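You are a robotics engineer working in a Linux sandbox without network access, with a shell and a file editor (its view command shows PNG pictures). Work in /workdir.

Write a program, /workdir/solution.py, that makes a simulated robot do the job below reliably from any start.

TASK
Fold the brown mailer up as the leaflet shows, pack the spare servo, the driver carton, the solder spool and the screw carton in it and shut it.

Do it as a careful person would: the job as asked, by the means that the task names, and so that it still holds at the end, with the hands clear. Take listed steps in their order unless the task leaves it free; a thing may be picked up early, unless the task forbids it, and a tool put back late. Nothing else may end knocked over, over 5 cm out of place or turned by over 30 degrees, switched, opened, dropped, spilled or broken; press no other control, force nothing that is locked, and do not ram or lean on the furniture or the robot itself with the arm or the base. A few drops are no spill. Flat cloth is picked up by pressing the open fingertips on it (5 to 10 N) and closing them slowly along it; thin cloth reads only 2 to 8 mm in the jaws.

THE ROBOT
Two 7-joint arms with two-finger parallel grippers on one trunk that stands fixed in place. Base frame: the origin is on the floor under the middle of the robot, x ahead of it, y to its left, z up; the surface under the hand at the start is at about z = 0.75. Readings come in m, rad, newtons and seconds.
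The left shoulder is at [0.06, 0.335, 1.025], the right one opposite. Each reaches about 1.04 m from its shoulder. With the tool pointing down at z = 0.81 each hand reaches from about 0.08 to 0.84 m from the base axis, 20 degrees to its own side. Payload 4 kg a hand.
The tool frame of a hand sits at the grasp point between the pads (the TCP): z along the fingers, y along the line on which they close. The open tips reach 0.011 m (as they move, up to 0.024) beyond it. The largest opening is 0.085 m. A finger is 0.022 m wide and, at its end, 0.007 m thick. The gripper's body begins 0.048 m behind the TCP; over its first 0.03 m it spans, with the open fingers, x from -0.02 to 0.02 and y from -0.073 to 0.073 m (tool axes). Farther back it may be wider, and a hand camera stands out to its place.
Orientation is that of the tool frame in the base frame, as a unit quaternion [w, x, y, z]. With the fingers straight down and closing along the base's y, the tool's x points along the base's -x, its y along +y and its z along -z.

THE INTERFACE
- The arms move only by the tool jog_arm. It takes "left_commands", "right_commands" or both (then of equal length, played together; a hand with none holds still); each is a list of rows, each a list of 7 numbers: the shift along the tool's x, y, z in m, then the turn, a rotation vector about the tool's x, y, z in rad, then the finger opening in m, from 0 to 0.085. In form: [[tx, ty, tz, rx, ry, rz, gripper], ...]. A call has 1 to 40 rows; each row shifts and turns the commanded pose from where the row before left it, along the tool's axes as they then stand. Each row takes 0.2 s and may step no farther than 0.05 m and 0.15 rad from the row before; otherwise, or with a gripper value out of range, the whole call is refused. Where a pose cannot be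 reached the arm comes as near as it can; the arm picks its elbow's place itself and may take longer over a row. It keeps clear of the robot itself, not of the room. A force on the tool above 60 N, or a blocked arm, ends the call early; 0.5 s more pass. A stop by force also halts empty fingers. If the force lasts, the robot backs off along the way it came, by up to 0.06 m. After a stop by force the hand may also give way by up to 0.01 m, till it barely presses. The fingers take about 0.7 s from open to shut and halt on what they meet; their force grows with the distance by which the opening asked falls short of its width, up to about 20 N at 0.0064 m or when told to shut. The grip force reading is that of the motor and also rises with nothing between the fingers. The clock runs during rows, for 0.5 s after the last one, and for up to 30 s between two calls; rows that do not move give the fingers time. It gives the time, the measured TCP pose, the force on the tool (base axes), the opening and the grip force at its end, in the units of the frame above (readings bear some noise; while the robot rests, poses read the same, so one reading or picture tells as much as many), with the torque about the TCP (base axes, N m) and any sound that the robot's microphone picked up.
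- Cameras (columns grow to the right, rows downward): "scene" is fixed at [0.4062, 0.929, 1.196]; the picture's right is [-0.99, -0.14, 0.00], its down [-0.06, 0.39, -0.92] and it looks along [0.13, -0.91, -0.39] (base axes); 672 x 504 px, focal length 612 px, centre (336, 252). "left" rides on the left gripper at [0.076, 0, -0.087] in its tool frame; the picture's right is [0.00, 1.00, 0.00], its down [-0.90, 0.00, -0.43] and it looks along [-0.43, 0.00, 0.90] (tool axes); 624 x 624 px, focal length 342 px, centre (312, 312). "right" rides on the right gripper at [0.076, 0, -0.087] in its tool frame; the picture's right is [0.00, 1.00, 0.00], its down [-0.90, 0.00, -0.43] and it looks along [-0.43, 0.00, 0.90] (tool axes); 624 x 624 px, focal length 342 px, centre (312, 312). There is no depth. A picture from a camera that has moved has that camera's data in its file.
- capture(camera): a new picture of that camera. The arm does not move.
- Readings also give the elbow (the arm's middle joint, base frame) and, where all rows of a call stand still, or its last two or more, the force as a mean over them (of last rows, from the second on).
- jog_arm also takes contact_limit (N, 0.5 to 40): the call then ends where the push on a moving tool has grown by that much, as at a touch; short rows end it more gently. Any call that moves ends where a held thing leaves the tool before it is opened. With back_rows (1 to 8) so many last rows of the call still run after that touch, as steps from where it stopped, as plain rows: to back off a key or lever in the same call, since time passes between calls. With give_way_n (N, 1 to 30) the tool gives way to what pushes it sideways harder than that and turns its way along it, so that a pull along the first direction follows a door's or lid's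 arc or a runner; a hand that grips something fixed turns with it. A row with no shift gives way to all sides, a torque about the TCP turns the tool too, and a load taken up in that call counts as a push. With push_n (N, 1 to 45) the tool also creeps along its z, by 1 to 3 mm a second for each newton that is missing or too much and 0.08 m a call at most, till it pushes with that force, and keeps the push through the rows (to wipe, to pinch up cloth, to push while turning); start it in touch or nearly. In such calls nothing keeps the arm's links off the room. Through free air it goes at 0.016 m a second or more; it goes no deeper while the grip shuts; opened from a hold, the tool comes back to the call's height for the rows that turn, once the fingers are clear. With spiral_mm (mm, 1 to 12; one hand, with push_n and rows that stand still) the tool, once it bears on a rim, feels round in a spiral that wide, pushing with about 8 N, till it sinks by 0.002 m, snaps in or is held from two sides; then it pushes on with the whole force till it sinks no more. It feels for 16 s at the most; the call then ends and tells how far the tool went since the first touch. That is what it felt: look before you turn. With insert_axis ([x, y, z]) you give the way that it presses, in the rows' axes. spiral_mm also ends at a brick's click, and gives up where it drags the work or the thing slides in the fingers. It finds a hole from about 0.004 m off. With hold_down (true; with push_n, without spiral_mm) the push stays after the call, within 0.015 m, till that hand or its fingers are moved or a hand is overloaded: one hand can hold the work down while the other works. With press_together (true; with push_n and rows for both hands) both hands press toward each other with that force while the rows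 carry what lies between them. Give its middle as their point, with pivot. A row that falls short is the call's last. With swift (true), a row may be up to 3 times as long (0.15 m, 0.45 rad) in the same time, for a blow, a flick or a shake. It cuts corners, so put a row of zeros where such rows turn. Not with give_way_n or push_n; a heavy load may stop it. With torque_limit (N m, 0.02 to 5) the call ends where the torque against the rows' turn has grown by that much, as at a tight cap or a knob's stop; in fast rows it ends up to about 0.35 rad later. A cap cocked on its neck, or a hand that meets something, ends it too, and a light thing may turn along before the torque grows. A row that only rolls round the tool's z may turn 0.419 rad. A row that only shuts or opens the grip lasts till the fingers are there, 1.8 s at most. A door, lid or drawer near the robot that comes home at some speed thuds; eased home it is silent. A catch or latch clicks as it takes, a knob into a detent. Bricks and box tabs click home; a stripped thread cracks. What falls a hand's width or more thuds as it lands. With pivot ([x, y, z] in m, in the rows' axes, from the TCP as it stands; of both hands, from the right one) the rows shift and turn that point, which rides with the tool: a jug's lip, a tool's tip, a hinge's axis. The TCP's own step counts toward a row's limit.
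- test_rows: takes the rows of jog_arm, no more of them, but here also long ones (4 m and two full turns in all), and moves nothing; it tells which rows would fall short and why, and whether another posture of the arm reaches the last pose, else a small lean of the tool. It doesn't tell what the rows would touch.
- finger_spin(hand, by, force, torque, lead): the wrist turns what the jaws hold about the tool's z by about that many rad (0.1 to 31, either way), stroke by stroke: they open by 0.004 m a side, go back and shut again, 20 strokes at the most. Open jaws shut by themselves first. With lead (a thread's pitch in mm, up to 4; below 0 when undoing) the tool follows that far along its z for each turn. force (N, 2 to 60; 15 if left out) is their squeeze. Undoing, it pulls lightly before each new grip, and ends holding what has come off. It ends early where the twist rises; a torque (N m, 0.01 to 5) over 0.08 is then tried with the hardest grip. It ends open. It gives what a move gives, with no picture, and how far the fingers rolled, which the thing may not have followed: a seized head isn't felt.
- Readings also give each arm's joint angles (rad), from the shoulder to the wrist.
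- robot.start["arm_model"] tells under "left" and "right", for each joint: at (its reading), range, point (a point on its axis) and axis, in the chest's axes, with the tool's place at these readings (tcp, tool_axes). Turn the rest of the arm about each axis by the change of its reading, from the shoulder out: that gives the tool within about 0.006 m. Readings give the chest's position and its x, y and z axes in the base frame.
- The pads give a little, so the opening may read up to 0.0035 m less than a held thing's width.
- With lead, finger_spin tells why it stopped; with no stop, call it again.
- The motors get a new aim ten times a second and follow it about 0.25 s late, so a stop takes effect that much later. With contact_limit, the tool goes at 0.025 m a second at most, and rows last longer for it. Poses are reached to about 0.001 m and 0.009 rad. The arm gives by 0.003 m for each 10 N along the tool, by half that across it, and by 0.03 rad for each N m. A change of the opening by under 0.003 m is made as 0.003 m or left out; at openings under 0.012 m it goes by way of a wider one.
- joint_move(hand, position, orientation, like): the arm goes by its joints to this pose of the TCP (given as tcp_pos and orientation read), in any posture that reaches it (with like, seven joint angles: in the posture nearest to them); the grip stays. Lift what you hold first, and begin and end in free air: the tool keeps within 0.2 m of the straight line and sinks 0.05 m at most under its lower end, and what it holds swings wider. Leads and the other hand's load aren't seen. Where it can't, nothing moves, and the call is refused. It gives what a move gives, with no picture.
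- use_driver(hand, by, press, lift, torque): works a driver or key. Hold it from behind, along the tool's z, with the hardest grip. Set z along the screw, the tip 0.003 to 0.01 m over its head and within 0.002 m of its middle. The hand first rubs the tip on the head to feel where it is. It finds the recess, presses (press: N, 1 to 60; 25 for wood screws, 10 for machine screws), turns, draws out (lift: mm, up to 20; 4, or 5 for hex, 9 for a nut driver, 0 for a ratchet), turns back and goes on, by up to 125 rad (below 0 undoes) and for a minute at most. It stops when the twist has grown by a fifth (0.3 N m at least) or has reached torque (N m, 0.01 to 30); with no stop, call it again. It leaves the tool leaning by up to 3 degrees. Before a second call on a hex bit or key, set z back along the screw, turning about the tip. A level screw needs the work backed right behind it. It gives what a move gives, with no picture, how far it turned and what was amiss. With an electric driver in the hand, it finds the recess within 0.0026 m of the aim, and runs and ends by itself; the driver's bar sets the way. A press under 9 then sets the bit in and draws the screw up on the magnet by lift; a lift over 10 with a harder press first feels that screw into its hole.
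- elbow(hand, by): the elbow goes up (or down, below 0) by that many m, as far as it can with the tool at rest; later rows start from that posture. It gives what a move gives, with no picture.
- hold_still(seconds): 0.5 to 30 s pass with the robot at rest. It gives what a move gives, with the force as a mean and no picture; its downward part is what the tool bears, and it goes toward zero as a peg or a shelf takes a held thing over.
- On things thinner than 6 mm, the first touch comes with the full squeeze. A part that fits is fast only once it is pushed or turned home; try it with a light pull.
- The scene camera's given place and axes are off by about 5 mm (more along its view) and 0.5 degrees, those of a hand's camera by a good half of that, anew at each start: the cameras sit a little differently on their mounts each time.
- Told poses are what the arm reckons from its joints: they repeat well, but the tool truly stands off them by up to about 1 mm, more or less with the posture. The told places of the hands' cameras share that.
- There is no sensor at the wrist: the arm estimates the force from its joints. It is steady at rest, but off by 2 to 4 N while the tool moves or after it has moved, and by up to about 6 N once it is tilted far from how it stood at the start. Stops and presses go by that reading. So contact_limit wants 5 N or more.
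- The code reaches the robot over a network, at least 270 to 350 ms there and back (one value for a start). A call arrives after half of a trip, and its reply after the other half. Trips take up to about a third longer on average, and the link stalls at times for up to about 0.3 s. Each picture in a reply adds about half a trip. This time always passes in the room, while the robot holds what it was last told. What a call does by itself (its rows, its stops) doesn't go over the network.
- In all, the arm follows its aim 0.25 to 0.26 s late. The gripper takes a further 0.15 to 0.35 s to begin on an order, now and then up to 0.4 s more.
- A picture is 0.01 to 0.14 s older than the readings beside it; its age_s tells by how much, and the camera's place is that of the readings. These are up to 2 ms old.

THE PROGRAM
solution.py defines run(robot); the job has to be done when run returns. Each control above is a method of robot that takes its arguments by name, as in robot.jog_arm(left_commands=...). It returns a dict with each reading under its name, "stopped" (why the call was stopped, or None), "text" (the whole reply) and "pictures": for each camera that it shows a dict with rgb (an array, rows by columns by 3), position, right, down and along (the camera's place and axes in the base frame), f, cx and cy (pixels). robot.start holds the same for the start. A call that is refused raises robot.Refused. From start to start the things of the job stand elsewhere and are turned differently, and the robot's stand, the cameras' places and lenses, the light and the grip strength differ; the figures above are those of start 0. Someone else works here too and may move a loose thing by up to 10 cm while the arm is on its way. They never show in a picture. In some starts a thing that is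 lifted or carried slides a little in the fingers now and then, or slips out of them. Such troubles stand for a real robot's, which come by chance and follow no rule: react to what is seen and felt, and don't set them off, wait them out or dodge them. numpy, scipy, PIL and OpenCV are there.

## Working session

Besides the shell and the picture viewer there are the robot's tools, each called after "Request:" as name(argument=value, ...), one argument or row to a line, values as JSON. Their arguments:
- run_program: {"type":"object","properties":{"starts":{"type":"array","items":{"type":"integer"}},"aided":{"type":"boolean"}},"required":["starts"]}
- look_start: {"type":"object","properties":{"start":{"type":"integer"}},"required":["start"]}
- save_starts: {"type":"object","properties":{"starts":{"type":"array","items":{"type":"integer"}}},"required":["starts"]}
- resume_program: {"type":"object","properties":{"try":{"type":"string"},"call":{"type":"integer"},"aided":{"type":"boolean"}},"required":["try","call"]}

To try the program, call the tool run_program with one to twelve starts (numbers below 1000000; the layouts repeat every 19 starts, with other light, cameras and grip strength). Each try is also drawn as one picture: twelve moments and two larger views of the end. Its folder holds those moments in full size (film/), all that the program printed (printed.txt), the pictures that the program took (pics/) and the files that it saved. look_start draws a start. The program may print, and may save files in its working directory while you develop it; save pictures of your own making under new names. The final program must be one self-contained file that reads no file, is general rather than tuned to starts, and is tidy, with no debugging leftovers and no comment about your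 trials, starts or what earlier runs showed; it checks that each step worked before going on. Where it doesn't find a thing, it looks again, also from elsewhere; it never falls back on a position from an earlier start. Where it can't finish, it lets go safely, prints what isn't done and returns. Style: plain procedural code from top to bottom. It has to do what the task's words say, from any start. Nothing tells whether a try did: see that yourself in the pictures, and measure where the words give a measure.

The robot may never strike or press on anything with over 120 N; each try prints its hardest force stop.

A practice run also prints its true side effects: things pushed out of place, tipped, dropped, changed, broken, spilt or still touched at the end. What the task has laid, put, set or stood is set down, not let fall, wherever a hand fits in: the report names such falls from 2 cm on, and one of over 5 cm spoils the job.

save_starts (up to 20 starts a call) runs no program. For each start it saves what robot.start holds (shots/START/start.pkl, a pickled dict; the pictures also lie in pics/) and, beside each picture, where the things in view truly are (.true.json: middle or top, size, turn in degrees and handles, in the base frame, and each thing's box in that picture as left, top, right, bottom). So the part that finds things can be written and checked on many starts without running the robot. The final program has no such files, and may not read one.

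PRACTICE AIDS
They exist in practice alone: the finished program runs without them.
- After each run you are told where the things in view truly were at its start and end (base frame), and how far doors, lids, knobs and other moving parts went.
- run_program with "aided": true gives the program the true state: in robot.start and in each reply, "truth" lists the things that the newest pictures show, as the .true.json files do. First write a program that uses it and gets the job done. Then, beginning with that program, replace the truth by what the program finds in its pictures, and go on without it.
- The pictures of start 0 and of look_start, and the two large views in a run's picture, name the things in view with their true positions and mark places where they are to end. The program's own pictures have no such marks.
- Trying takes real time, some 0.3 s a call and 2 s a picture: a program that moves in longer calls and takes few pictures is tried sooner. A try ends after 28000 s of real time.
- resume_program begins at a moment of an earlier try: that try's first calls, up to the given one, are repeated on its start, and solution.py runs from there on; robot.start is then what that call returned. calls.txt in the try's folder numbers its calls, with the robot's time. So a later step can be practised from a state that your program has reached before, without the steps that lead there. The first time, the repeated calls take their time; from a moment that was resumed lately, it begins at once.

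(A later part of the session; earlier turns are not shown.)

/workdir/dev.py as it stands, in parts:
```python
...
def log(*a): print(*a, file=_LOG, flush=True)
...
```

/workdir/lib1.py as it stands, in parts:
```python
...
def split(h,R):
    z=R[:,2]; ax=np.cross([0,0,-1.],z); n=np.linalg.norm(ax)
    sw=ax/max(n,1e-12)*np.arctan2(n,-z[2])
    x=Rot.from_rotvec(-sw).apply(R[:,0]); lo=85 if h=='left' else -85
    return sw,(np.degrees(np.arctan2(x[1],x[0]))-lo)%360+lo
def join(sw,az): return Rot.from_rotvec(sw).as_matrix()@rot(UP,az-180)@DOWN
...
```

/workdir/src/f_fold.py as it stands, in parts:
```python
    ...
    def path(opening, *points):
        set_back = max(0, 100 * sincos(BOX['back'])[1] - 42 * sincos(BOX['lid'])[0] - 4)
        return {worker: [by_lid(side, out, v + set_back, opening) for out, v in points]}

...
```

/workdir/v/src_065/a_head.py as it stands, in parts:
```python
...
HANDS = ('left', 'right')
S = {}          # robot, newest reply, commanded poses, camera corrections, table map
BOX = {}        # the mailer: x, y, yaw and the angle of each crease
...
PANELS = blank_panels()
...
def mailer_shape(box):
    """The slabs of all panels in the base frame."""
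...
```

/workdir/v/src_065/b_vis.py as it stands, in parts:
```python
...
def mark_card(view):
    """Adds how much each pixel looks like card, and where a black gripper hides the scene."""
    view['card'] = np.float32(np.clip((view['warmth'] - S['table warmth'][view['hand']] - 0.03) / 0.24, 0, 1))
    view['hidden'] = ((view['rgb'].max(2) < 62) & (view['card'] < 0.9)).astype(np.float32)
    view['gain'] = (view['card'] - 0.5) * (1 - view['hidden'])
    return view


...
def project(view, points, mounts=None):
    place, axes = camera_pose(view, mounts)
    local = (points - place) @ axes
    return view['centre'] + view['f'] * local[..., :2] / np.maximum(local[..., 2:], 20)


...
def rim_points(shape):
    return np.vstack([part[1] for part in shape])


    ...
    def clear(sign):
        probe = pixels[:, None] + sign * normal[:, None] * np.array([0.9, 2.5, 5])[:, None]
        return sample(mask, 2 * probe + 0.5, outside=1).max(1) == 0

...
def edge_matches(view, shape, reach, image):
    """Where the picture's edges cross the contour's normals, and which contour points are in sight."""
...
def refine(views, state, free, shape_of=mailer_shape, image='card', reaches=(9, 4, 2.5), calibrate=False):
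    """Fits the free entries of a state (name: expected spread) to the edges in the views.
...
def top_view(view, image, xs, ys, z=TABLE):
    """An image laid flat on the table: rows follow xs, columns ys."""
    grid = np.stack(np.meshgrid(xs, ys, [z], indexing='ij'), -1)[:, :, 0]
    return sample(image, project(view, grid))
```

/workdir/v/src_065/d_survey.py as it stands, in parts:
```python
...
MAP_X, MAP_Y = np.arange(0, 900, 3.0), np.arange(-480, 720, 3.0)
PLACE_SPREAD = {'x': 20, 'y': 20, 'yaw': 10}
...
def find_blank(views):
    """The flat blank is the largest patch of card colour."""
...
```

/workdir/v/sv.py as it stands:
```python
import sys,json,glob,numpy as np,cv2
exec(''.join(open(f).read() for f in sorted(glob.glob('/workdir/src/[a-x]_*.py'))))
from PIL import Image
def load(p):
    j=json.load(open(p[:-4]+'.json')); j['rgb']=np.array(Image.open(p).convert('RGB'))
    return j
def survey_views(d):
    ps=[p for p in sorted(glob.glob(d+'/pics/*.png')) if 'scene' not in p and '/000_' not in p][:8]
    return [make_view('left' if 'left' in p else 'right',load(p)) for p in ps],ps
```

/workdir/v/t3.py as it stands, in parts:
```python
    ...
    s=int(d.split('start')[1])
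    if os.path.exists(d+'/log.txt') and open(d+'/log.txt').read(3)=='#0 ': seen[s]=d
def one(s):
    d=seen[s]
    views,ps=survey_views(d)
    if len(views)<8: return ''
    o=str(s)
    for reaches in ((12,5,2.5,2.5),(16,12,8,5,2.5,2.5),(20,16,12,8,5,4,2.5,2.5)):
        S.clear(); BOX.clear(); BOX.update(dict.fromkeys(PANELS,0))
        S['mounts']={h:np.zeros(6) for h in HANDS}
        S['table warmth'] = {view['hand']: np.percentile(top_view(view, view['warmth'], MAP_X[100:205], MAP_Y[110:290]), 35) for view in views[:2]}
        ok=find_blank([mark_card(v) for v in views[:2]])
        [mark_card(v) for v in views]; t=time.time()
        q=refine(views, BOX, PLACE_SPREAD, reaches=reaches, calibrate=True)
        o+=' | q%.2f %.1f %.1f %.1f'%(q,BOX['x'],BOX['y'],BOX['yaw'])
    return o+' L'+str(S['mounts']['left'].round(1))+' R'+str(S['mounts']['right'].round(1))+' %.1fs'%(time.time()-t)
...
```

```bash
cd /workdir && cat src/f_fold.py
```

```text
# ---------------------------------------------------------------- folding
# A side is -1 (left) or 1 (right). One hand holds the mailer down while the other folds.

def hands_for(side):
    """The hand that works on a side, and the one that holds."""
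    return HANDS if side < 0 else HANDS[::-1]


def beside(side):
    """Over one side of the mailer, looking down at it."""
    return pose((side * 170, -40, 150), (-side, 0, 0), leaning(side, 0, 30))


def stand_by(paths, creases=None):
    """Goes along paths that depend on the mailer's place, and again if it has moved meanwhile."""
    for _ in range(4):
        move(paths(), settle=1)
        if look(creases):
            return
    raise Trouble('the mailer does not lie still')


def press(hand, at, newtons, against=0):
    """Presses open fingertips on flat card, braced against a push along v; `at` gives the pose for a height."""
    low = 3 + 11 * abs(at(0)[1][2, 0])
    move({hand: [at(low + 45), at(low + 7)]})
    move({hand: [at(low - 6)]}, step=5, settle=1)
    for _ in range(4):
        excess = S['reply'][hand + '_ft_force'] @ box_frame()[1] - (0, against, newtons)
        if np.abs(excess[1:]).max() < 3:
            break
        move({hand: [shifted(S['aim'][hand], np.clip(excess / (2.4, 2.2, 2.9), -6, 6))]}, step=4, settle=1)
    if S['reply'][hand + '_ft_force'][2] < newtons / 2 or measured(hand)[0][2] > at(low + 5)[0][2]:
        raise Trouble('the holding hand does not bear on the card')


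def kink_edge(hand, way, crease, length, u, tail):
    """Pushes on the edge of a flat panel and, keeping the push, lifts it by friction about its crease.

    A first lift leaves the panel a little raised, so that the second has the edge well up on the finger.
    That one goes on through the tail's points (distance from the crease, height).
    """
    def at(out, z):
        return pose((u, way * (crease + slid + out + 11), z), TO_FRONT)

    def arc():
        return [at((length - 15) * c, (length - 6) * s - 1) for s, c in map(sincos, np.linspace(0, 33, 8))]

    slid = 0
    move({hand: [at(length + 9, 70), at(length + 9, 10)]})
    move({hand: [at(length + 9, -2.5)]}, step=5, settle=1)
    for _ in range(3):
        move({hand: [at(length - 15, -2.5)]}, step=5, settle=1)
        slid = np.clip(way * fingertips(hand)[1] - 11 - crease - length, -16, 4)
    move({hand: arc() + [at(length + 16, 24), at(length + 16, 5), at(length + 10, -1.5), at(length - 15, -1.5)]}, step=7, settle=2)
    move({hand: arc() + [at(*point) for point in tail]}, step=7)


def on_wall(way, angle, radius, camera, lean=0):
    """Fingertips against the outside of the front (way -1) or back (way 1) wall."""
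    s, c = sincos(angle)
    ls, lc = sincos(lean)
    return pose((25, way * (54 + radius * c + 1.5 * s + 11 * lc), 1.5 + radius * s - 1.5 * c - 11 * ls),
                camera, leaning(0, way, lean))


def fold_front_wall():
    """Card springs back, so each wall is folded well past upright and held there for a while."""
    def holding(z):
        return pose((0, 20, z), TO_BACK, leaning(0, 1, 31), 85)

    def pushing(v, z):
        return pose((25, v, z), TO_FRONT)

    move({'left': [holding(150)]})
    stand_by(lambda: {'left': [holding(150)], 'right': [pushing(-135, 130)]})
    for attempt in range(3):
        press('left', holding, 30, 8)
        kink_edge('right', -1, 54, 58, 25, [(34, 35), (31, 42), (26, 47)])
        move({'right': [on_wall(-1, a, 42, TO_FRONT) for a in np.linspace(90, 153 + 3 * attempt, 10)]}, step=8)
        wait(20)
        move({'right': [on_wall(-1, a, 42, TO_FRONT) for a in np.linspace(140, 85, 6)]
              + [pushing(-100, 45), pushing(-135, 130)]}, step=12)
        move({'left': [holding(20), holding(150)]}, settle=1)
        BOX.update({'front': 87, ('front ear', -1): -8, ('front ear', 1): -8})
        look({'front': (0, 110)})
        if BOX['front'] > 52:
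            return BOX.update(front=87)
    raise Trouble('the front wall does not stay up')


def lift_flap():
    """Stands the tuck flap up, so that the lid and back wall can be raised by it."""
    def holding(z):
        """One finger is on the base, the other stands before the front wall and keeps the blank from sliding."""
        return pose((0, np.interp(z, (16, 50), (-13, -30)), z), (-1, 0, 0), leaning(1, 0, 30), 85)

    move({'left': [pose((-120, 200, 180), TO_BACK, leaning(0, 1, 10)), pose((-60, 260, 160), TO_FRONT)]})
    for _ in range(3):
        move({'left': [pose((0, 270, 140), TO_FRONT)], 'right': [holding(130)]})
        press('right', holding, 16)
        kink_edge('left', 1, 214.5, 55, 0, [(22, 24), (0, 26)])
        move({'left': [pose((0, 262, 30), TO_FRONT), pose((0, 266, 80), TO_FRONT)]}, step=15)
        move({'right': [holding(16), holding(50), holding(120)]})
        BOX['flap'] = 56
        move({'left': [pose((-40, 240, 170), (1, 0, 0), opening=66)], 'right': [on_side_panel(130)]}, settle=1)
        look({'flap': (0, 90), 'lid': (0, 40)})
        if BOX['flap'] > 38:
            return
    raise Trouble('the tuck flap did not come up')


def on_side_panel(z):
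    return pose((168, 0, z), (-1, 0, 0), leaning(1, 0, 30), 70)


def raise_back_wall():
    """Pinches the flap and swings it, taut, about the back wall's crease."""
    def on_flap(angle, opening=0):
        lean = np.interp(angle, (100, 145), (0, 15))
        (s, c), (ls, lc) = sincos(angle), sincos(lean)
        return pose((25, 54 + 163 * c - 22 * ls, 163 * s + 22 * lc), (1, 0, 0), leaning(0, -1, lean), opening)

    first = max(0, BOX['back'] + 0.64 * BOX['lid'] - 3)
    above = [shifted(on_flap(first, 66), (0, np.interp(first, (0, 30), (15, 0)), z)) for z in (58, 0)]
    move({'left': [raised('left', above[0][0][2] - TABLE)] + above})
    move({'left': [on_flap(first, 30), on_flap(first)]}, step=5, settle=4)
    if grip_width('left') < 1:
        raise Trouble('the tuck flap was not caught')
    move({'left': [on_flap(a) for a in np.arange(first + 5, 131, 5)]}, step=18)
    wait(2)
    if grip_width('left') < 1:
        raise Trouble('the tuck flap slipped from the fingers')
    move({'left': [on_flap(a) for a in np.arange(124, 75, -6)]}, step=20)
    move({'left': [on_flap(76, 50)] * 4 + [shifted(on_flap(76, 50), (0, 0, 70))]})


def fold_back_wall():
    def behind(v, z, lean=20):
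        return pose((25, v, z), TO_BACK, leaning(0, 1, lean))

    for attempt in range(3):
        if BOX['back'] + BOX['lid'] + BOX['flap'] < 30:
            lift_flap()
        press('right', on_side_panel, 26)
        if BOX['back'] < 50:
            raise_back_wall()
        else:
            move({'left': [raised('left', 255)]})
        arc = [on_wall(1, angle, radius, TO_BACK, lean)
               for angle, radius, lean in ((85, 48, 20), (100, 47, 18), (120, 45, 8), (135, 45, 0), (147, 45, 0))]
        move({'left': [pose((25, 110, 255), (1, 0, 0)), behind(200, 230, 0), behind(180, 70)]})
        move({'left': arc}, step=10)
        move({'left': [on_wall(1, angle, 45, TO_BACK) for angle in (155, 162 + 2 * attempt)]}, step=5)
        wait(25)
        move({'left': arc[::-1] + [behind(110, 70)]}, step=10)
        move({'left': [behind(170, 90), pose((-190, 170, 150), TO_BACK), beside(-1)]})
        move({'right': [on_side_panel(20), on_side_panel(100), beside(1)]}, settle=1)
        BOX.update({'back': 91, 'lid': 1, 'flap': 4, ('back ear', -1): -24, ('back ear', 1): -24})
        look({'back': (0, 110), 'front': (60, 110)})
        if BOX['back'] > 78:
            return LOOSE.update(back=(74, 98), lid=(-6, 6))
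    raise Trouble('the back wall does not stay up')


def on_front_wall(side, height=0, opening=0, back=0):
    """The holding hand astride the front wall, while a side is worked on."""
    s, c = sincos(30)
    slant = min(back, 60) * sincos(BOX['front'])[1]
    return pose((-side * (16 + back * s), -54 - slant, 8.5 + height + back * c),
                (side, 0, 0), leaning(-side, 0, 30), opening)


def has_sprung(side):
    """Whether a side wall that was locked has come open again."""
    return ('outer', side) in LOOSE and BOX['outer', side] < 73


def take_hold(side):
    """Pinches the front wall, slides the mailer to where that side has room, and presses it down."""
    worker, keeper = hands_for(side)
    for _ in range(3):
        stand_by(lambda: {keeper: [on_front_wall(side, 2, 30, 130)], worker: [beside(side)]}, {'front': (65, 105)})
        if has_sprung(-1) or has_sprung(1):
            raise Trouble('a side wall has sprung open')
        move({keeper: [on_front_wall(side, 2, 30, back) for back in (70, 8, 0)]}, step=20)
        move({keeper: [on_front_wall(side, 2)]}, settle=4)
        if 1 < grip_width(keeper) < 6:
            break
        let_go(side)
    else:
        raise Trouble('the front wall was not caught')
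    needed = [(u, v) for u in (-95, 95) for v in (-70, 0, 100, 200)]
    for s in (-1, 1):
        out = 100 if BOX['outer', s] > 80 else 234 if s == side else 210
        needed += [(s * out, v) for v in range(-56, 57, 14)] + [(s * (out - 22), v) for v in (-100, -80, 80, 100)]
    here = np.array([BOX['x'], BOX['y'], BOX['yaw']])
    way = np.r_[best_station(needed, (378, 335 if side > 0 else 170), max(372, S['edge'] + 85)) - here[:2], wrap(WORK_YAW - here[2])]
    path = []
    for t in np.linspace(0, 1, 2 + int(np.linalg.norm(way * (1, 1, 3)) / 14)):
        BOX.update(zip(('x', 'y', 'yaw'), here + t * way), front=90)
        path.append((on_front_wall(side, 2), beside(side)))
    move({keeper: [p[0] for p in path], worker: [p[1] for p in path]})
    move({keeper: [on_front_wall(side, -7)]}, step=4, settle=1)
    look(hands=[worker])


def let_go(side):
    worker, keeper = hands_for(side)
    move({keeper: [on_front_wall(side, 1)] + [on_front_wall(side, 1, 26)] * 3
          + [on_front_wall(side, 2, 26, back) for back in (60, 130)]}, step=25)
    move({keeper: [beside(-side)], worker: [beside(side)]}, settle=1)


def while_held(side, *folds):
    take_hold(side)
    for fold in folds:
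        fold(side)
    let_go(side)
    look()


def fold_ears(side):
    """Kinks both ears of a side inward, then drives open fingers between them to fold them far over."""
    worker = hands_for(side)[0]
    ears = ('front ear', side), ('back ear', side)

    def at(out, v, z=14, opening=0):
        return pose((side * out, v, z), (-side, 0, 0), leaning(side, 0, 55), opening)

    def kink(way):
        return [at(74 + 38 * c, way * (62 - 38 * s)) for s, c in map(sincos, (0, 20, 40, 55))]

    for _ in range(2):
        move({worker: [at(150, -95, 80), at(112, -90)]})
        move({worker: kink(-1)}, step=10)
        move({worker: [at(110, -50), at(150, -50, 22), at(150, 94, 22), at(112, 94)]}, step=25)
        move({worker: kink(1)}, step=10)
        move({worker: [at(110, 50), at(150, 50, 22), at(150, 0, 22, 70)]}, step=25, settle=2)
        move({worker: [at(115, 0, 14, 70), at(90, 0, 14, 44), at(70, 0, 14, 44), at(50, 0, 14, 50)]}, step=8)
        wait(3)
        move({worker: [at(120, 0, 14, 50), at(160, 0, 60, 50)]}, step=15)
        move({worker: [beside(side)]}, settle=1)
        BOX.update(dict.fromkeys(ears, 87))
        look(dict.fromkeys(ears, (-28, 92)), [worker])
        if min(BOX[ear] for ear in ears) > 30:
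            return BOX.update(dict.fromkeys(ears, 87))
    raise Trouble('an ear does not stay folded in')


def by_lid(side, out, v, opening=46):
    """Open fingers that reach in from a side, level with the lid's wing."""
    return pose((side * (out + 6), 57 + v, 100), (-side, 0, 0), leaning(side, 0, 55), opening)


def right_back_wall(side):
    """Nudges the back wall upright; while it leans back, its ears keep the side walls from locking."""
    worker = hands_for(side)[0]
    move({worker: [by_lid(side, 150, 8), by_lid(side, 80, 8)]})
    move({worker: [by_lid(side, 80, -38)]}, step=10, settle=15)
    move({worker: [by_lid(side, 80, -4), by_lid(side, 150, -4), beside(side)]}, step=15)


def roll_side(side):
    """Sweeps a side wall up, rolls its inner wall over the ears and pinches the tabs into their slots."""
    worker, keeper = hands_for(side)
    chain = {('outer', side): 90, ('top', side): 80, ('inner', side): 100}

    def at(out, z, lean, opening, across, along, v, nod):
        """Puts a point of the hand, given from between the fingertips, at (out, z)."""
        (s, c), (ns, nc) = sincos(lean), sincos(nod)
        return pose((side * (out + across * c - along * s), v, z - across * s - along * c),
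                    TO_FRONT, (-side * s * nc, ns, -c * nc), opening)

    def under(out, z, opening=0):
        return at(out, z, 40, opening, opening / 2 + 13, 6, -8, 0)

    def astride(out, z, opening, lean=0, v=15, nod=15):
        return at(out, z, lean, opening, -opening / 2, 0, v, nod)

    def tipped(angle):
        """The holding hand, tipping the mailer about its far edge so that a finger fits under this side."""
        origin, axes = box_frame()
        place, tool, _ = on_front_wall(side)
        edge, turn = origin + axes @ (-side * 83, 0, 0), rot(axes @ (0, -side, 0), angle)
        return edge + turn @ (place - edge), turn @ tool, 0

    if ('outer', side) in LOOSE and BOX['outer', side] > 80:
        return
    for _ in range(3):
        if ('outer', -side) not in LOOSE:
            right_back_wall(side)
        move({worker: [under(215, 90)], keeper: [on_front_wall(side, -3), tipped(0)]})
        move({worker: [under(222, z) for z in (60, 40, 22)], keeper: [tipped(a) for a in (2, 4, 6)]}, step=20, settle=1)
        move({worker: [under(185, 22)]}, step=15)
        move({keeper: [tipped(a) for a in (4, 2, 0)] + [on_front_wall(side, -4), on_front_wall(side, -7)]})
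        move({worker: [under(83 + 92 * sincos(a)[1], 1.5 + 92 * sincos(a)[0], np.interp(a, (70, 80, 90), (0, 15, 36)))
                       for a in range(20, 111, 10)]}, step=10)
        move({worker: [astride(85, 48, 36, 38, -4, 3), astride(85, 40, 40, 20, 6, 10), astride(85, 25, 46)]}, step=5)
        move({worker: [astride(85, 13, 38)]}, step=4, settle=2)
        move({worker: [astride(85, 13, 26), astride(85, 14, 18), astride(83, 15, 8), astride(79.5, 16, 0)]},
             step=2, settle=8)
        shut = grip_width(worker) < 11.5
        move({worker: [astride(89, 16, 20)]}, step=5, settle=4)
        move({worker: [astride(90, 50, 22, 0, 5), astride(90, 95, 22, 0, -10)]}, step=20)
        move({worker: [beside(side)]}, settle=1)
        BOX.update(chain)
        look({('outer', side): (0, 95)}, [worker])
        if shut and BOX['outer', side] > 80:
            return LOOSE.update({('outer', side): (42, 90)})
    raise Trouble('a side wall does not lock in its slots')


def fold_wing(side):
    """Pushes a lid wing round with shut fingers, then squeezes it flat on the lid so that it stays square."""
    worker = hands_for(side)[0]

    def path(opening, *points):
        set_back = max(0, 100 * sincos(BOX['back'])[1] - 42 * sincos(BOX['lid'])[0] - 4)
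        return {worker: [by_lid(side, out, v + set_back, opening) for out, v in points]}

    if BOX['wing', side] > 80:
        return
    for _ in range(2):
        move(path(0, (150, -40), (150, 24), (106, 24)))
        move(path(0, (104, -2), (96, -16), (84, -26), (72, -30), (58, -30), (46, -26)), step=8, settle=3)
        move(path(0, (80, -28), (125, -20)), step=15)
        move({worker: path(46, (150, -10))[worker] + [shifted(beside(side), opening=46)]}, settle=1)
        BOX['wing', side] = 74
        look({('wing', side): (0, 95)}, [worker])
        move(path(46, (150, -10), (125, -7)))
        move(path(46, (95, -7), (76, -7), (55, -2), (38, -2)), step=8)
        move(path(0, (38, -2)), settle=16)
        doubled = 4.5 < grip_width(worker) < 11
        move(path(46, *[(38, -3)] * 4, (80, -5), (150, -10)), step=12)
        move({worker: [beside(side)]}, settle=1)
        BOX['wing', side] = 95 if doubled else 50
        look({('wing', side): (0, 95)}, [worker])
        if doubled and BOX['wing', side] > 70:
            return BOX.update({('wing', side): 95})
        BOX['wing', side] = min(BOX['wing', side], 70)
    raise Trouble('a lid wing does not stay folded')


def lean_lid_back(side):
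    """Takes the lid back by its flap; this creases the flap and clears the opening."""
    worker = hands_for(side)[0]

    def on_flap(back, lean, opening=0, above=0):
        (s, c), (ls, lc) = sincos(back), sincos(lean)
        return pose((0, 57 + 105 * s - 33 * ls, 59.5 + 105 * c + 33 * lc + above),
                    (-side, 0, 0), leaning(0, -1, lean), opening)

    for _ in range(2):
        first = max(2, -BOX['lid'])
        move({worker: [pose((side * 170, 20, 250), (-side, 0, 0), opening=70), on_flap(first, 0, 70, 50), on_flap(first, 0, 70)]})
        move({worker: [on_flap(first, 0)]}, settle=5)
        move({worker: list(map(on_flap, np.linspace(first + 8, 85, 9), np.linspace(3, 25, 9)))
              + list(map(on_flap, np.linspace(80, 42, 5), np.linspace(24, 14, 5)))}, step=12)
        move({worker: [on_flap(42, 14, 50)] * 4
              + [on_flap(42, 8, 50, 60), pose((side * 170, 60, 230), (-side, 0, 0)), beside(side)]}, settle=1)
        BOX.update(lid=-42, flap=56)
        look({'lid': (-70, 10), 'flap': (0, 80)}, [worker])
        if BOX['lid'] < -25:
            return LOOSE.update(lid=(-60, -20), flap=(35, 75))
    raise Trouble('the lid does not stay back')
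```

```bash
cd /workdir && cat > v/t4.py <<'E'
exec(open('/workdir/v/sv.py').read())
d=sys.argv[1]
views,ps=survey_views(d)
BOX.update(dict.fromkeys(PANELS,0))
S['mounts']={h:np.zeros(6) for h in HANDS}
S['table warmth'] = {view['hand']: np.percentile(top_view(view, view['warmth'], MAP_X[100:205], MAP_Y[110:290]), 35) for view in views[:2]}
ok=find_blank([mark_card(v) for v in views[:2]])
[mark_card(v) for v in views]
for v,p in zip(views,ps):
    b=dict(BOX); q=refine([v],b,PLACE_SPREAD,reaches=(16,12,6,3,2.5))
    print(p[-14:],'q%.2f %.1f %.1f %.2f'%(q,b['x'],b['y'],b['yaw']),v['place'].round(1),v['axes'][:,2].round(3),load(p)['age_s'])
E
python3 v/t4.py runs/069_start20; python3 v/t4.py runs/067_start21; python3 v/t4.py runs/065_start1; sed -n 18,34p runs/069_start20/calls.txt | cut -c1-200
```

```text
s/005_left.png q0.97 370.3 245.1 -114.28 [ 304.2  249.2 1287.4] [ 0.426 -0.    -0.905] 0.039
/006_right.png q0.97 369.2 250.9 -114.26 [ 303.  -130.9 1286.1] [ 0.434 -0.001 -0.901] 0.016
s/010_left.png q0.77 369.8 245.8 -114.37 [ 334.3  226.4 1082.2] [ 0.425 -0.    -0.905] 0.022
s/013_left.png q0.86 366.3 248.8 -114.19 [ 410.7  151.1 1117.2] [-0.002  0.426 -0.905] 0.028
s/015_left.png q0.88 363.8 245.3 -114.12 [ 487.4  227.  1082.1] [-0.436 -0.001 -0.9  ] 0.017
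/022_right.png q0.80 370.4 247.5 -114.35 [ 335.   109.8 1083.7] [ 0.431  0.006 -0.902] 0.015
/026_right.png q0.89 370.1 248.9 -114.40 [ 411.2  186.8 1119.2] [ 0.002 -0.428 -0.904] 0.038
/030_right.png q0.77 370.4 249.9 -114.30 [ 488.   110.2 1083.9] [-0.428 -0.001 -0.904] 0.027
s/005_left.png q0.97 430.4 208.9 -158.94 [ 303.7  249.1 1286.3] [ 0.431  0.005 -0.902] 0.029
/006_right.png q0.99 437.9 208.9 -159.00 [ 304.3 -131.1 1286.9] [ 0.43   0.004 -0.903] 0.047
s/010_left.png q0.94 430.7 209.6 -158.92 [ 370.7  165.9 1081.9] [ 0.429  0.002 -0.903] 0.025
s/013_left.png q0.95 431.5 203.0 -158.89 [ 447.1   90.5 1117.6] [-0.     0.426 -0.905] 0.055
s/015_left.png q0.89 438.4 203.9 -158.89 [ 523.5  166.6 1081.8] [-0.43  -0.003 -0.903] 0.042
/023_right.png q0.94 436.8 207.2 -159.00 [ 371.2  109.6 1081.4] [ 0.429  0.001 -0.903] 0.027
/026_right.png q0.94 436.3 205.4 -158.96 [ 446.7  186.7 1117.1] [ 0.005 -0.431 -0.903] 0.049
/030_right.png q0.89 434.4 206.1 -159.00 [ 524.   110.3 1081.5] [-0.431 -0.005 -0.902] 0.039
s/005_left.png q0.97 368.7 243.8 -114.34 [ 303.6  249.7 1286.5] [ 0.429  0.003 -0.903] 0.133
/006_right.png q0.66 368.9 240.4 -114.46 [ 303.9 -131.1 1286.9] [ 0.427 -0.003 -0.904] 0.107
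s/010_left.png q0.93 368.8 244.2 -114.25 [ 333.   223.7 1082.3] [ 0.428  0.003 -0.904] 0.134
s/013_left.png q0.94 366.5 246.2 -114.32 [ 408.9  147.9 1116.6] [ 0.     0.432 -0.902] 0.106
s/015_left.png q0.94 364.2 243.7 -114.22 [ 485.4  224.2 1082.3] [-0.429  0.    -0.904] 0.125
/021_right.png q0.44 368.5 243.9 -114.63 [ 333.2  108.6 1082.4] [ 0.431  0.002 -0.902] 0.126
/025_right.png q0.44 365.8 244.3 -114.78 [ 409.2  185.5 1117.3] [ 0.002 -0.43  -0.903] 0.115
/029_right.png q0.44 366.4 247.6 -114.82 [ 485.4  109.5 1083.5] [-0.428 -0.    -0.904] 0.111
18 39.9 s jog_arm
19 41.6 s jog_arm
20 42.0 s capture
21 45.3 s jog_arm
22 46.8 s jog_arm
23 47.1 s capture
24 50.8 s jog_arm
25 53.0 s jog_arm
26 54.7 s jog_arm
27 55.8 s jog_arm
28 58.9 s jog_arm
29 59.3 s capture
30 59.9 s capture
31 63.8 s jog_arm
32 66.1 s jog_arm
33 66.5 s capture
34 70.4 s jog_arm
```

```bash
cd /workdir && cat > v/t5.py <<'E'
exec(open('/workdir/v/sv.py').read())
d=sys.argv[1]
views,ps=survey_views(d)
BOX.update(dict.fromkeys(PANELS,0))
S['mounts']={h:np.zeros(6) for h in HANDS}
S['table warmth'] = {view['hand']: np.percentile(top_view(view, view['warmth'], MAP_X[100:205], MAP_Y[110:290]), 35) for view in views[:2]}
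ok=find_blank([mark_card(v) for v in views[:2]])
[mark_card(v) for v in views]
M=[]
for v,p in zip(views,ps):
    b=dict(BOX); q=refine([v],b,PLACE_SPREAD,reaches=(16,12,6,3,2.5))
    M.append(edge_matches(v,mailer_shape(b),5,'card'))
def res(x,extra):
    b={**BOX,'x':x[0],'y':x[1],'yaw':x[2]}; P=rim_points(mailer_shape(b)); mounts={'left':x[3:9],'right':x[9:15]}; out=[]
    for v,(i,t,n,_) in zip(views,M):
        r=v['hand']=='right'; Q=P[i].copy()
        if 'base' in extra and r: Q[:,:2]+=x[19:21]
        p=project(v,Q,mounts)-v['centre']
        if 'f' in extra: p=p*(1+x[15+r]/100)
        if 'k' in extra: p=p*(1+x[17+r]/100*(p**2).sum(1,keepdims=True)/342**2)
        out.append(((p+v['centre']-t)*n).sum(1))
    return out
for extra in ((),('f',),('k',),('base',),('f','k','base')):
    x=np.r_[BOX['x'],BOX['y'],BOX['yaw'],np.zeros(18)]
    x=least_squares(lambda x:np.r_[np.concatenate(res(x,extra)),x[3:]*0.05],x,loss='soft_l1').x
    print(extra,x.round(1),[round(r.std(),2) for r in res(x,extra)])
E
python3 v/t5.py runs/069_start20; python3 v/t5.py runs/067_start21;  python3 v/t5.py runs/069_start11
```

```text
() [ 3.667e+02  2.458e+02 -1.131e+02 -3.500e+00 -6.000e-01 -2.900e+00
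  2.000e-01  8.000e-01 -9.000e-01  4.100e+00 -6.900e+00  4.000e-01
 -1.000e+00 -2.000e-01 -1.200e+00  0.000e+00  0.000e+00  0.000e+00
  0.000e+00  0.000e+00  0.000e+00] [np.float64(0.44), np.float64(0.79), np.float64(1.1), np.float64(0.9), np.float64(1.07), np.float64(1.91), np.float64(0.9), np.float64(2.55)]
('f',) [ 3.663e+02  2.455e+02 -1.127e+02 -3.500e+00 -7.000e-01  1.000e-01
  2.000e-01  9.000e-01 -1.300e+00 -1.800e+00 -8.700e+00 -1.370e+01
 -1.300e+00  7.000e-01 -1.500e+00 -9.000e-01  4.800e+00  0.000e+00
  0.000e+00  0.000e+00  0.000e+00] [np.float64(0.44), np.float64(0.5), np.float64(1.01), np.float64(0.83), np.float64(1.04), np.float64(1.34), np.float64(1.12), np.float64(1.86)]
('k',) [ 3.666e+02  2.457e+02 -1.130e+02 -3.300e+00 -3.000e-01 -3.600e+00
  2.000e-01  8.000e-01 -1.000e+00  5.600e+00 -9.100e+00  2.800e+00
 -1.400e+00 -4.000e-01 -1.300e+00 -0.000e+00 -0.000e+00  5.000e-01
 -1.300e+00  0.000e+00  0.000e+00] [np.float64(0.43), np.float64(0.64), np.float64(1.05), np.float64(0.86), np.float64(1.03), np.float64(1.93), np.float64(1.02), np.float64(2.7)]
('base',) [ 3.666e+02  2.459e+02 -1.147e+02 -8.000e-01 -7.000e-01 -3.200e+00
  2.000e-01  0.000e+00  5.000e-01  3.100e+00 -1.300e+00  1.700e+00
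 -1.000e-01 -4.000e-01  2.000e-01 -0.000e+00 -0.000e+00 -0.000e+00
 -0.000e+00  4.900e+00  3.300e+00] [np.float64(0.41), np.float64(0.47), np.float64(0.6), np.float64(0.62), np.float64(0.69), np.float64(0.75), np.float64(0.69), np.float64(0.93)]
('f', 'k', 'base') [ 3.665e+02  2.457e+02 -1.144e+02 -1.100e+00 -1.500e+00  4.000e-01
  1.000e-01  1.000e-01  3.000e-01  2.200e+00 -2.000e+00 -1.500e+00
 -2.000e-01 -2.000e-01  0.000e+00 -8.000e-01  9.000e-01 -7.000e-01
  2.000e-01  4.400e+00  3.200e+00] [np.float64(0.43), np.float64(0.43), np.float64(0.58), np.float64(0.6), np.float64(0.67), np.float64(0.73), np.float64(0.73), np.float64(0.88)]
() [ 4.346e+02  2.066e+02 -1.586e+02 -3.200e+00  2.500e+00  2.000e+00
 -1.000e-01  1.000e-01 -3.000e-01  3.000e-01 -1.500e+00  0.000e+00
 -0.000e+00 -1.000e-01 -4.000e-01  0.000e+00  0.000e+00  0.000e+00
  0.000e+00  0.000e+00  0.000e+00] [np.float64(0.5), np.float64(0.48), np.float64(0.7), np.float64(0.65), np.float64(0.75), np.float64(0.77), np.float64(0.7), np.float64(0.73)]
('f',) [ 4.344e+02  2.065e+02 -1.584e+02 -3.400e+00  2.600e+00  4.000e+00
 -1.000e-01  2.000e-01 -4.000e-01 -2.000e-01 -2.000e+00 -2.000e+00
 -1.000e-01  1.000e-01 -5.000e-01 -6.000e-01  6.000e-01  0.000e+00
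  0.000e+00  0.000e+00  0.000e+00] [np.float64(0.5), np.float64(0.48), np.float64(0.68), np.float64(0.61), np.float64(0.76), np.float64(0.72), np.float64(0.72), np.float64(0.74)]
('k',) [ 4.345e+02  2.065e+02 -1.585e+02 -3.200e+00  2.800e+00  1.700e+00
 -1.000e-01  1.000e-01 -4.000e-01  1.000e+00 -2.800e+00  1.100e+00
 -2.000e-01 -1.000e-01 -5.000e-01  0.000e+00  0.000e+00  2.000e-01
 -7.000e-01  0.000e+00  0.000e+00] [np.float64(0.49), np.float64(0.44), np.float64(0.7), np.float64(0.63), np.float64(0.74), np.float64(0.74), np.float64(0.7), np.float64(0.75)]
('base',) [ 4.345e+02  2.067e+02 -1.589e+02 -3.200e+00  2.300e+00  2.000e+00
 -1.000e-01  0.000e+00  0.000e+00  5.000e-01 -4.000e-01  3.000e-01
  1.000e-01 -1.000e-01 -1.000e-01 -0.000e+00 -0.000e+00 -0.000e+00
  0.000e+00  1.100e+00 -1.000e-01] [np.float64(0.51), np.float64(0.43), np.float64(0.61), np.float64(0.59), np.float64(0.75), np.float64(0.66), np.float64(0.66), np.float64(0.68)]
('f', 'k', 'base') [ 4.343e+02  2.066e+02 -1.588e+02 -3.400e+00  2.400e+00  3.900e+00
 -1.000e-01  1.000e-01 -1.000e-01  9.000e-01 -1.800e+00  7.000e-01
 -1.000e-01 -1.000e-01 -3.000e-01 -6.000e-01  1.000e-01  1.000e-01
 -6.000e-01  1.000e+00 -1.000e-01] [np.float64(0.5), np.float64(0.42), np.float64(0.63), np.float64(0.56), np.float64(0.76), np.float64(0.64), np.float64(0.68), np.float64(0.66)]
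() [ 3.672e+02  1.485e+02 -1.233e+02  2.400e+00 -1.000e+00  1.000e-01
  0.000e+00  1.000e-01 -3.000e-01  3.800e+00 -1.000e+00 -1.700e+00
  2.000e-01 -3.000e-01  5.000e-01  0.000e+00  0.000e+00  0.000e+00
  0.000e+00  0.000e+00  0.000e+00] [np.float64(0.47), np.float64(0.47), np.float64(0.92), np.float64(0.84), np.float64(0.93), np.float64(1.1), np.float64(0.91), np.float64(0.77)]
('f',) [ 3.672e+02  1.485e+02 -1.234e+02  1.900e+00 -1.500e+00  2.400e+00
 -1.000e-01  2.000e-01 -2.000e-01  4.600e+00 -9.000e-01  5.000e-01
  2.000e-01 -4.000e-01  5.000e-01 -7.000e-01 -7.000e-01  0.000e+00
  0.000e+00  0.000e+00  0.000e+00] [np.float64(0.44), np.float64(0.47), np.float64(0.98), np.float64(0.8), np.float64(0.94), np.float64(1.11), np.float64(0.91), np.float64(0.72)]
('k',) [ 3.672e+02  1.484e+02 -1.233e+02  2.400e+00 -5.000e-01 -5.000e-01
  1.000e-01  1.000e-01 -4.000e-01  4.300e+00 -2.000e+00 -1.100e+00
  0.000e+00 -3.000e-01  4.000e-01  0.000e+00  0.000e+00  4.000e-01
 -5.000e-01  0.000e+00  0.000e+00] [np.float64(0.47), np.float64(0.46), np.float64(0.92), np.float64(0.83), np.float64(0.91), np.float64(1.14), np.float64(0.88), np.float64(0.75)]
('base',) [ 3.674e+02  1.476e+02 -1.233e+02  3.100e+00 -1.600e+00 -0.000e+00
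 -0.000e+00 -0.000e+00 -3.000e-01  2.700e+00 -1.400e+00 -2.100e+00
  1.000e-01 -1.000e-01  5.000e-01  0.000e+00 -0.000e+00 -0.000e+00
 -0.000e+00 -3.000e-01  1.800e+00] [np.float64(0.44), np.float64(0.43), np.float64(0.66), np.float64(0.67), np.float64(0.64), np.float64(0.66), np.float64(0.68), np.float64(0.73)]
('f', 'k', 'base') [ 3.674e+02  1.476e+02 -1.233e+02  2.600e+00 -1.900e+00  2.300e+00
 -1.000e-01  1.000e-01 -4.000e-01  3.300e+00 -1.900e+00 -8.000e-01
  1.000e-01 -2.000e-01  4.000e-01 -6.000e-01 -3.000e-01 -2.000e-01
 -3.000e-01 -3.000e-01  1.800e+00] [np.float64(0.44), np.float64(0.45), np.float64(0.67), np.float64(0.65), np.float64(0.64), np.float64(0.67), np.float64(0.67), np.float64(0.69)]
```

```bash
cd /workdir && cat > v/t6.py <<'E'
exec(open('/workdir/v/sv.py').read())
import os,time
np.set_printoptions(suppress=True,linewidth=200)
seen={}
for d in sorted(glob.glob('/workdir/runs/0[56][0-9]_start*')):
    s=int(d.split('start')[1])
    if os.path.exists(d+'/log.txt') and open(d+'/log.txt').read(3)=='#0 ': seen[s]=d
def one(s):
    d=seen[s]
    views,ps=survey_views(d)
    if len(views)<8: return ''
    S.clear(); BOX.clear(); BOX.update(dict.fromkeys(PANELS,0))
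    S['mounts']={h:np.zeros(6) for h in HANDS}
    S['table warmth'] = {view['hand']: np.percentile(top_view(view, view['warmth'], MAP_X[100:205], MAP_Y[110:290]), 35) for view in views[:2]}
    ok=find_blank([mark_card(v) for v in views[:2]])
    [mark_card(v) for v in views]
    M=[]
    for v,p in zip(views,ps):
        b=dict(BOX); q=refine([v],b,PLACE_SPREAD,reaches=(16,12,6,3,2.5))
        M.append(edge_matches(v,mailer_shape(b),7,'card'))
    def res(x,extra):
        b={**BOX,'x':x[0],'y':x[1],'yaw':x[2]}; P=rim_points(mailer_shape(b)); mounts={'left':x[3:9],'right':x[9:15]}; out=[]
        for v,(i,t,n,_) in zip(views,M):
            r=v['hand']=='right'; Q=P[i].copy()
            if 'base' in extra and r: Q[:,:2]+=x[15:17]
            if 'tilt' in extra: Q=(Q-v['place'])@Rotation.from_rotvec(np.r_[x[17+2*r:19+2*r],0],degrees=True).as_matrix().T+v['place']
            out.append(((project(v,Q,mounts)-t)*n).sum(1))
        return out
    o=str(s)
    for extra in ((),('base',),('tilt',),('base','tilt')):
        x=np.r_[BOX['x'],BOX['y'],BOX['yaw'],np.zeros(18)]
        r=least_squares(lambda x:np.r_[np.concatenate(res(x,extra)),x[3:]*0.05],x,loss='soft_l1'); x=r.x
        o+=' | %d'%r.cost+' %.1f %.1f %.1f '%tuple(x[:3])+(str(x[15:17].round(1)) if 'base' in extra else '')+(str(x[17:21].round(2)) if 'tilt' in extra else '')
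    return o
from multiprocessing import Pool
print('\n'.join(Pool(2).map(one,sorted(seen))))
E
OMP_NUM_THREADS=1 python3 v/t6.py; cat dev.py | head -70
```

```text
0 | 383 458.4 173.3 60.9  | 323 458.7 173.1 61.2 [-0.8  0.7] | 306 459.3 173.6 61.4 [-0.05  0.09  0.06  0.24] | 306 459.4 173.7 61.3 [-0.3 -0.3][-0.06  0.11  0.08  0.21]
1 | 506 366.6 244.4 -114.3  | 441 366.5 244.0 -114.4 [0.2 1. ] | 426 366.3 245.7 -114.5 [-0.22 -0.05 -0.08 -0.1 ] | 426 366.3 245.4 -114.5 [0.2 0.5][-0.18 -0.05 -0.12 -0.07]
2 | 591 434.9 206.9 -159.2  | 490 435.0 206.4 -159.0 [-0.6  1. ] | 430 435.1 208.8 -159.0 [-0.36  0.01 -0.21  0.1 ] | 428 435.3 209.1 -159.1 [-0.3 -0.6][-0.4   0.03 -0.18  0.07]
3 | 499 431.9 143.8 -131.8  | 441 432.1 143.4 -131.7 [-0.5  0.6] | 435 431.3 144.1 -131.7 [-0.09 -0.12 -0.01 -0.04] | 434 431.5 143.8 -131.7 [-0.4  0.6][-0.05 -0.1  -0.05 -0.07]
4 | 433 403.0 150.5 -27.5  | 388 403.4 150.1 -27.2 [-0.9  0.5] | 384 402.5 149.8 -27.2 [ 0.05 -0.13  0.12 -0.02] | 379 403.0 149.8 -27.3 [-1.2 -0.1][ 0.05 -0.05  0.14 -0.13]
5 | 383 389.4 251.3 -91.9  | 283 389.5 250.6 -91.4 [-1.8  0.8] | 290 388.8 251.3 -91.3 [-0.09 -0.11  0.01  0.17] | 282 389.3 250.9 -91.4 [-1.4  0.6][-0.03 -0.02 -0.01  0.03]
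6 | 416 438.7 159.8 -168.4  | 397 438.6 159.7 -168.5 [0.4 0.3] | 389 439.0 160.7 -168.5 [-0.14  0.05 -0.09 -0.  ] | 386 438.4 160.6 -168.5 [ 1.1 -0. ][-0.14 -0.02 -0.09  0.08]
7 | 674 322.2 162.5 -108.8  | 402 322.5 163.0 -108.4 [-0.9 -2. ] | 385 320.9 161.8 -108.4 [ 0.17 -0.23 -0.11 -0.1 ] | 380 321.2 162.5 -108.5 [-0.6 -1.3][ 0.09 -0.19 -0.03 -0.16]
8 | 381 404.5 183.0 -50.2  | 349 404.3 183.0 -50.5 [0.8 0.4] | 334 403.4 183.4 -50.6 [-0.06 -0.12  0.01 -0.26] | 330 403.0 183.6 -50.5 [ 1.1 -0.3][-0.08 -0.18  0.02 -0.16]
9 | 440 455.6 70.6 4.5  | 377 455.4 70.2 4.4 [0.3 0.8] | 375 455.5 70.6 4.4 [-0.06  0.02  0.05 -0.02] | 374 455.3 70.6 4.4 [0.5 0. ][-0.06 -0.02  0.05  0.02]
10 | 516 329.7 33.0 -115.1  | 395 329.0 32.6 -115.3 [0.9 1.3] | 403 329.2 33.4 -115.4 [-0.12  0.02  0.06 -0.11] | 393 328.7 32.9 -115.3 [1.1 1.2][-0.05 -0.06 -0.04 -0.02]
11 | 655 367.2 148.5 -123.3  | 395 367.4 147.6 -123.3 [-0.3  1.8] | 397 366.6 148.8 -123.3 [-0.17 -0.12  0.07 -0.06] | 387 366.6 147.9 -123.3 [0.1 1.8][-0.03 -0.12 -0.04 -0.06]
12 | 498 489.9 139.4 -156.1  | 443 489.9 138.9 -156.1 [0.  0.9] | 407 490.2 141.1 -156.1 [-0.3   0.03 -0.19  0.04] | 405 489.6 141.0 -156.1 [ 1.2 -0. ][-0.3  -0.06 -0.18  0.13]
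13 | 354 350.5 162.8 28.1  | 332 350.1 162.8 27.8 [0.9 0.5] | 328 351.1 162.7 27.9 [-0.    0.13  0.08  0.02] | 325 350.7 162.8 27.9 [1.1 0. ][-0.01  0.07  0.06  0.12]
14 | 421 358.2 237.8 -82.3  | 329 358.1 237.6 -82.6 [0.7 1.1] | 327 357.6 237.8 -82.6 [-0.02 -0.07  0.14 -0.21] | 321 357.4 237.2 -82.6 [1.  1.3][ 0.06 -0.11  0.04 -0.1 ]
15 | 448 485.2 121.9 -53.1  | 372 485.6 121.5 -52.9 [-0.8  0.9] | 372 484.6 121.8 -52.9 [-0.03 -0.15  0.08 -0.04] | 368 485.0 121.4 -52.9 [-0.9  0.8][ 0.02 -0.08  0.02 -0.1 ]
16 | 428 417.0 97.9 -95.6  | 380 416.6 98.1 -95.7 [ 0.7 -0.3] | 355 416.5 99.5 -95.8 [-0.19 -0.02 -0.22 -0.12] | 353 416.1 99.5 -95.8 [ 0.8 -0. ][-0.19 -0.08 -0.22 -0.06]
17 | 498 359.2 183.3 -124.7  | 428 359.3 182.7 -124.4 [-0.9  0.7] | 378 357.7 184.5 -124.4 [-0.25 -0.25 -0.16 -0.11] | 378 357.6 184.4 -124.4 [0.2 0.3][-0.23 -0.26 -0.18 -0.1 ]
18 | 389 331.3 221.5 -76.7  | 330 331.5 221.1 -76.1 [-1.6 -0. ] | 321 330.0 221.6 -76.2 [-0.07 -0.22 -0.08 -0.  ] | 316 330.5 221.6 -76.2 [-1.2 -0.1][-0.07 -0.15 -0.06 -0.12]
19 | 513 460.5 171.9 61.6  | 419 460.0 171.9 61.1 [ 1.3 -0.6] | 439 461.0 171.9 61.2 [-0.    0.14 -0.08 -0.04] | 405 459.8 173.2 61.2 [ 2.4 -2.1][-0.18 -0.04  0.03  0.16]
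20 | 1286 366.7 245.8 -113.1  | 440 366.6 245.9 -114.7 [4.9 3.3] | 423 368.3 245.8 -114.8 [ 0.02  0.24  0.53 -0.52] | 377 366.7 246.2 -114.7 [ 3.7 -0.5][-0.04  0.02  0.52 -0.18]
21 | 469 434.6 206.6 -158.6  | 420 434.5 206.7 -158.9 [ 1.1 -0.1] | 404 435.6 207.6 -159.0 [-0.14  0.16 -0.14  0.01] | 397 435.2 208.2 -158.9 [ 0.9 -1.1][-0.22  0.1  -0.07  0.08]
22 | 421 432.4 142.4 -131.7  | 415 432.3 142.5 -131.8 [ 0.2 -0.2] | 399 431.9 143.3 -131.8 [-0.12 -0.07 -0.14 -0.1 ] | 399 431.8 143.3 -131.8 [ 0.1 -0. ][-0.12 -0.07 -0.14 -0.09]
23 | 403 403.4 150.0 -27.1  | 381 403.1 150.3 -27.3 [ 0.6 -0.3] | 381 403.1 150.0 -27.3 [ 0.04  0.01 -0.   -0.08] | 379 403.0 150.4 -27.3 [ 0.2 -0.8][-0.01 -0.01  0.05 -0.08]
24 | 386 389.0 250.6 -91.1  | 318 388.8 251.1 -91.6 [ 1.7 -0.4] | 327 389.6 250.4 -91.5 [ 0.1   0.12  0.05 -0.13] | 316 388.9 251.0 -91.5 [ 1.6 -0.9][0.01 0.02 0.09 0.02]
25 | 500 438.9 159.0 -168.6  | 489 438.9 159.2 -168.5 [-0.3 -0.3] | 469 438.9 160.2 -168.5 [-0.16 -0.01 -0.2   0.04] | 468 438.8 160.4 -168.5 [ 0.2 -0.3][-0.18 -0.03 -0.18  0.06]
26 | 420 320.5 162.2 -108.4  | 396 320.5 161.9 -108.4 [-0.1  0.6] | 384 320.2 163.2 -108.4 [-0.18 -0.06 -0.11 -0.04] | 380 320.6 162.8 -108.4 [-0.9  0.8][-0.12 -0.   -0.15 -0.11]
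28 | 436 454.3 71.9 4.5  | 419 454.1 71.7 4.5 [0.2 0.4] | 392 455.0 70.9 4.5 [0.12 0.14 0.18 0.1 ] | 392 454.9 71.0 4.5 [ 0.3 -0.2][0.1  0.12 0.19 0.13]
31 | 378 490.3 139.4 -155.9  | 366 490.2 139.3 -156.0 [0.5 0.1] | 352 489.5 140.1 -156.1 [-0.11 -0.09 -0.11 -0.16] | 348 488.9 139.8 -156.0 [1.2 0.7][-0.06 -0.18 -0.16 -0.07]
33 | 394 359.2 237.4 -82.5  | 320 359.2 236.9 -82.5 [-0.1  1.1] | 313 358.4 237.6 -82.6 [-0.09 -0.12  0.06 -0.14] | 311 358.2 237.3 -82.5 [0.5 0.7][-0.05 -0.14  0.   -0.07]

# ======== DEV ONLY ========
import pickle, zlib, base64, time, json, traceback
np.set_printoptions(suppress=True, precision=1, linewidth=200)
_LOG = open('log.txt', 'w'); _T = {}; _N = [0]
def log(*a): print(*a, file=_LOG, flush=True)
_KEY = {'front':'front wall','back':'back wall','lid':'lid','flap':'tuck flap','outer':'outer wall','top':'wall top','inner':'inner wall','wing':'lid wing','front ear':'front ear','back ear':'back ear'}
def _tname(k): return 'brown mailer '+(_KEY[k] if isinstance(k,str) else ('left ' if k[1]<0 else 'right ')+_KEY[k[0]])
def _short(n): return 'LID' if n.endswith(' lid') else ''.join(w[0] for w in n.split()[2:]).upper()
_LAST={}
def _truth():
    m=_T.get('brown mailer'); s=''
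    if m and 'x' in BOX:
        d=(np.array([BOX['x'],BOX['y'],750])-1000*np.array(m['centre']))@box_frame()[1]
        s=f"err {d[0]:.1f},{d[1]:.1f},{wrap(BOX['yaw']-m['yaw']):.1f}"+(f" tilt{m['tilt']}" if m['tilt']>1 else '')
    now={_short(n):round(t['now']) for n,t in sorted(_T.items()) if 'now' in t and n.startswith('brown')}
    s+=' | '+' '.join(f'{k}={v}' for k,v in now.items() if abs(v-_LAST.get(k,0))>1)
    _LAST.update({k:v for k,v in now.items() if abs(v-_LAST.get(k,0))>1})
    return s
class _Robot:
    def __init__(s,r): s.r=r; s.start=r.start; s.Refused=r.Refused
    def __getattr__(s,n):
        def f(**k):
            r=getattr(s.r,n)(**k); _N[0]+=1
            _T.update({t['name']:t for t in r.get('truth',[])})
            if n=='jog_arm':
                ex=[l for l in r['text'].split('\n') if not l.startswith(('left_','right_','chest','time','left joints','right joints','hardest','stops so'))]
                if ex and 'contact_limit' not in k: log(f'   !!{_N[0]}',' | '.join(ex).replace('; the commanded pose is now the measured one','').replace('the held thing left the tool','LTT')[:200])
                if r['right_elbow'][1]<-0.335: log('   ELBOW',_N[0],r['right_elbow'])
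            if n=='elbow': log(f"   lift{_N[0]} {k['hand']} {S['reply'][k['hand']+'_elbow'][1]:.2f}>{r[k['hand']+'_elbow'][1]:.2f} dt{r['time']-S['reply']['time']:.1f} Fz",*[f"{S['reply'][h+'_ft_force'][2]:.0f}>{r[h+'_ft_force'][2]:.0f}" for h in HANDS])
            return r
        return f
_Q=[]
_fit=fit_mailer
def fit_mailer(v,c):
    if not _Q: pickle.dump((_N[0],dict(BOX),c,S['mounts'],S['table warmth'],[(w['hand'],w['place']) for w in v],{n:t for n,t in _T.items() if n.startswith('brown')}),open('looks.pkl','ab'))
    q=_fit(v,c); _Q.append(round(q,2))
    if len(_Q)==1:
        ims=[]
        for view in v:
            im=np.uint8(view['rgb'][...,::-1]).copy(); sh=mailer_shape(BOX); i,t,n,seen=edge_matches(view,sh,2.5,'card'); P=project(view,rim_points(sh))
            good=set(i[np.abs(((P[i]-t)*n).sum(1))<1.5]) if len(i) else set()
            for j in seen: cv2.circle(im,tuple(map(int,P[j].round())),2,(0,200,0) if j in good else (0,0,255),-1)
            ims.append(im)
        cv2.imwrite(f'look{_N[0]:03d}.jpg',np.hstack(ims))
    return q
_look=look
def look(creases=None,hands=HANDS):
    _Q.clear(); _T.clear()
    try: r=_look(creases,hands)
    finally:
        log(f" look@{_N[0]} q{max(_Q or [0])} ({BOX['x']:.0f},{BOX['y']:.0f},{BOX['yaw']:.0f})"+('' if locals().get('r') else ' MOVED'),' '.join(f"{_short(_tname(k))}~{BOX.get(k,0):.0f}" for k in {**LOOSE,**(creases or {})}),_truth())
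    return r
_press=press
def press(h,*a):
    _press(h,*a); log('  press',h,S['reply'][h+'_ft_force']@box_frame()[1],fingertips(h))
_kink=kink_edge
def kink_edge(h,*a):
    _kink(h,*a); log('  kinked',*[f"{fingertips(h)} F{S['reply'][h+'_ft_force']@box_frame()[1]}" for h in HANDS])
_gw=grip_width
def grip_width(h):
    import sys
    f=sys._getframe(1).f_code.co_name
    if f not in('back_off','raise_back_wall','fingertips','peek','<listcomp>','put_in') and not(f=='take_hold' and 2<_gw(h)<4): log(f'  g {f} {_gw(h):.1f}')
    return _gw(h)
def peek(tag='',cams=('scene',)):
    for c in cams: S['robot'].capture(camera=c)
    log(' peek',tag,_truth(),*[f"{h[0]}:{fingertips(h)} F{np.array(S['reply'][h+'_ft_force'])@box_frame()[1]} g{grip_width(h):.1f}" for h in HANDS])
_move=move; _PK=[]
def move(paths,*a,**k):
```

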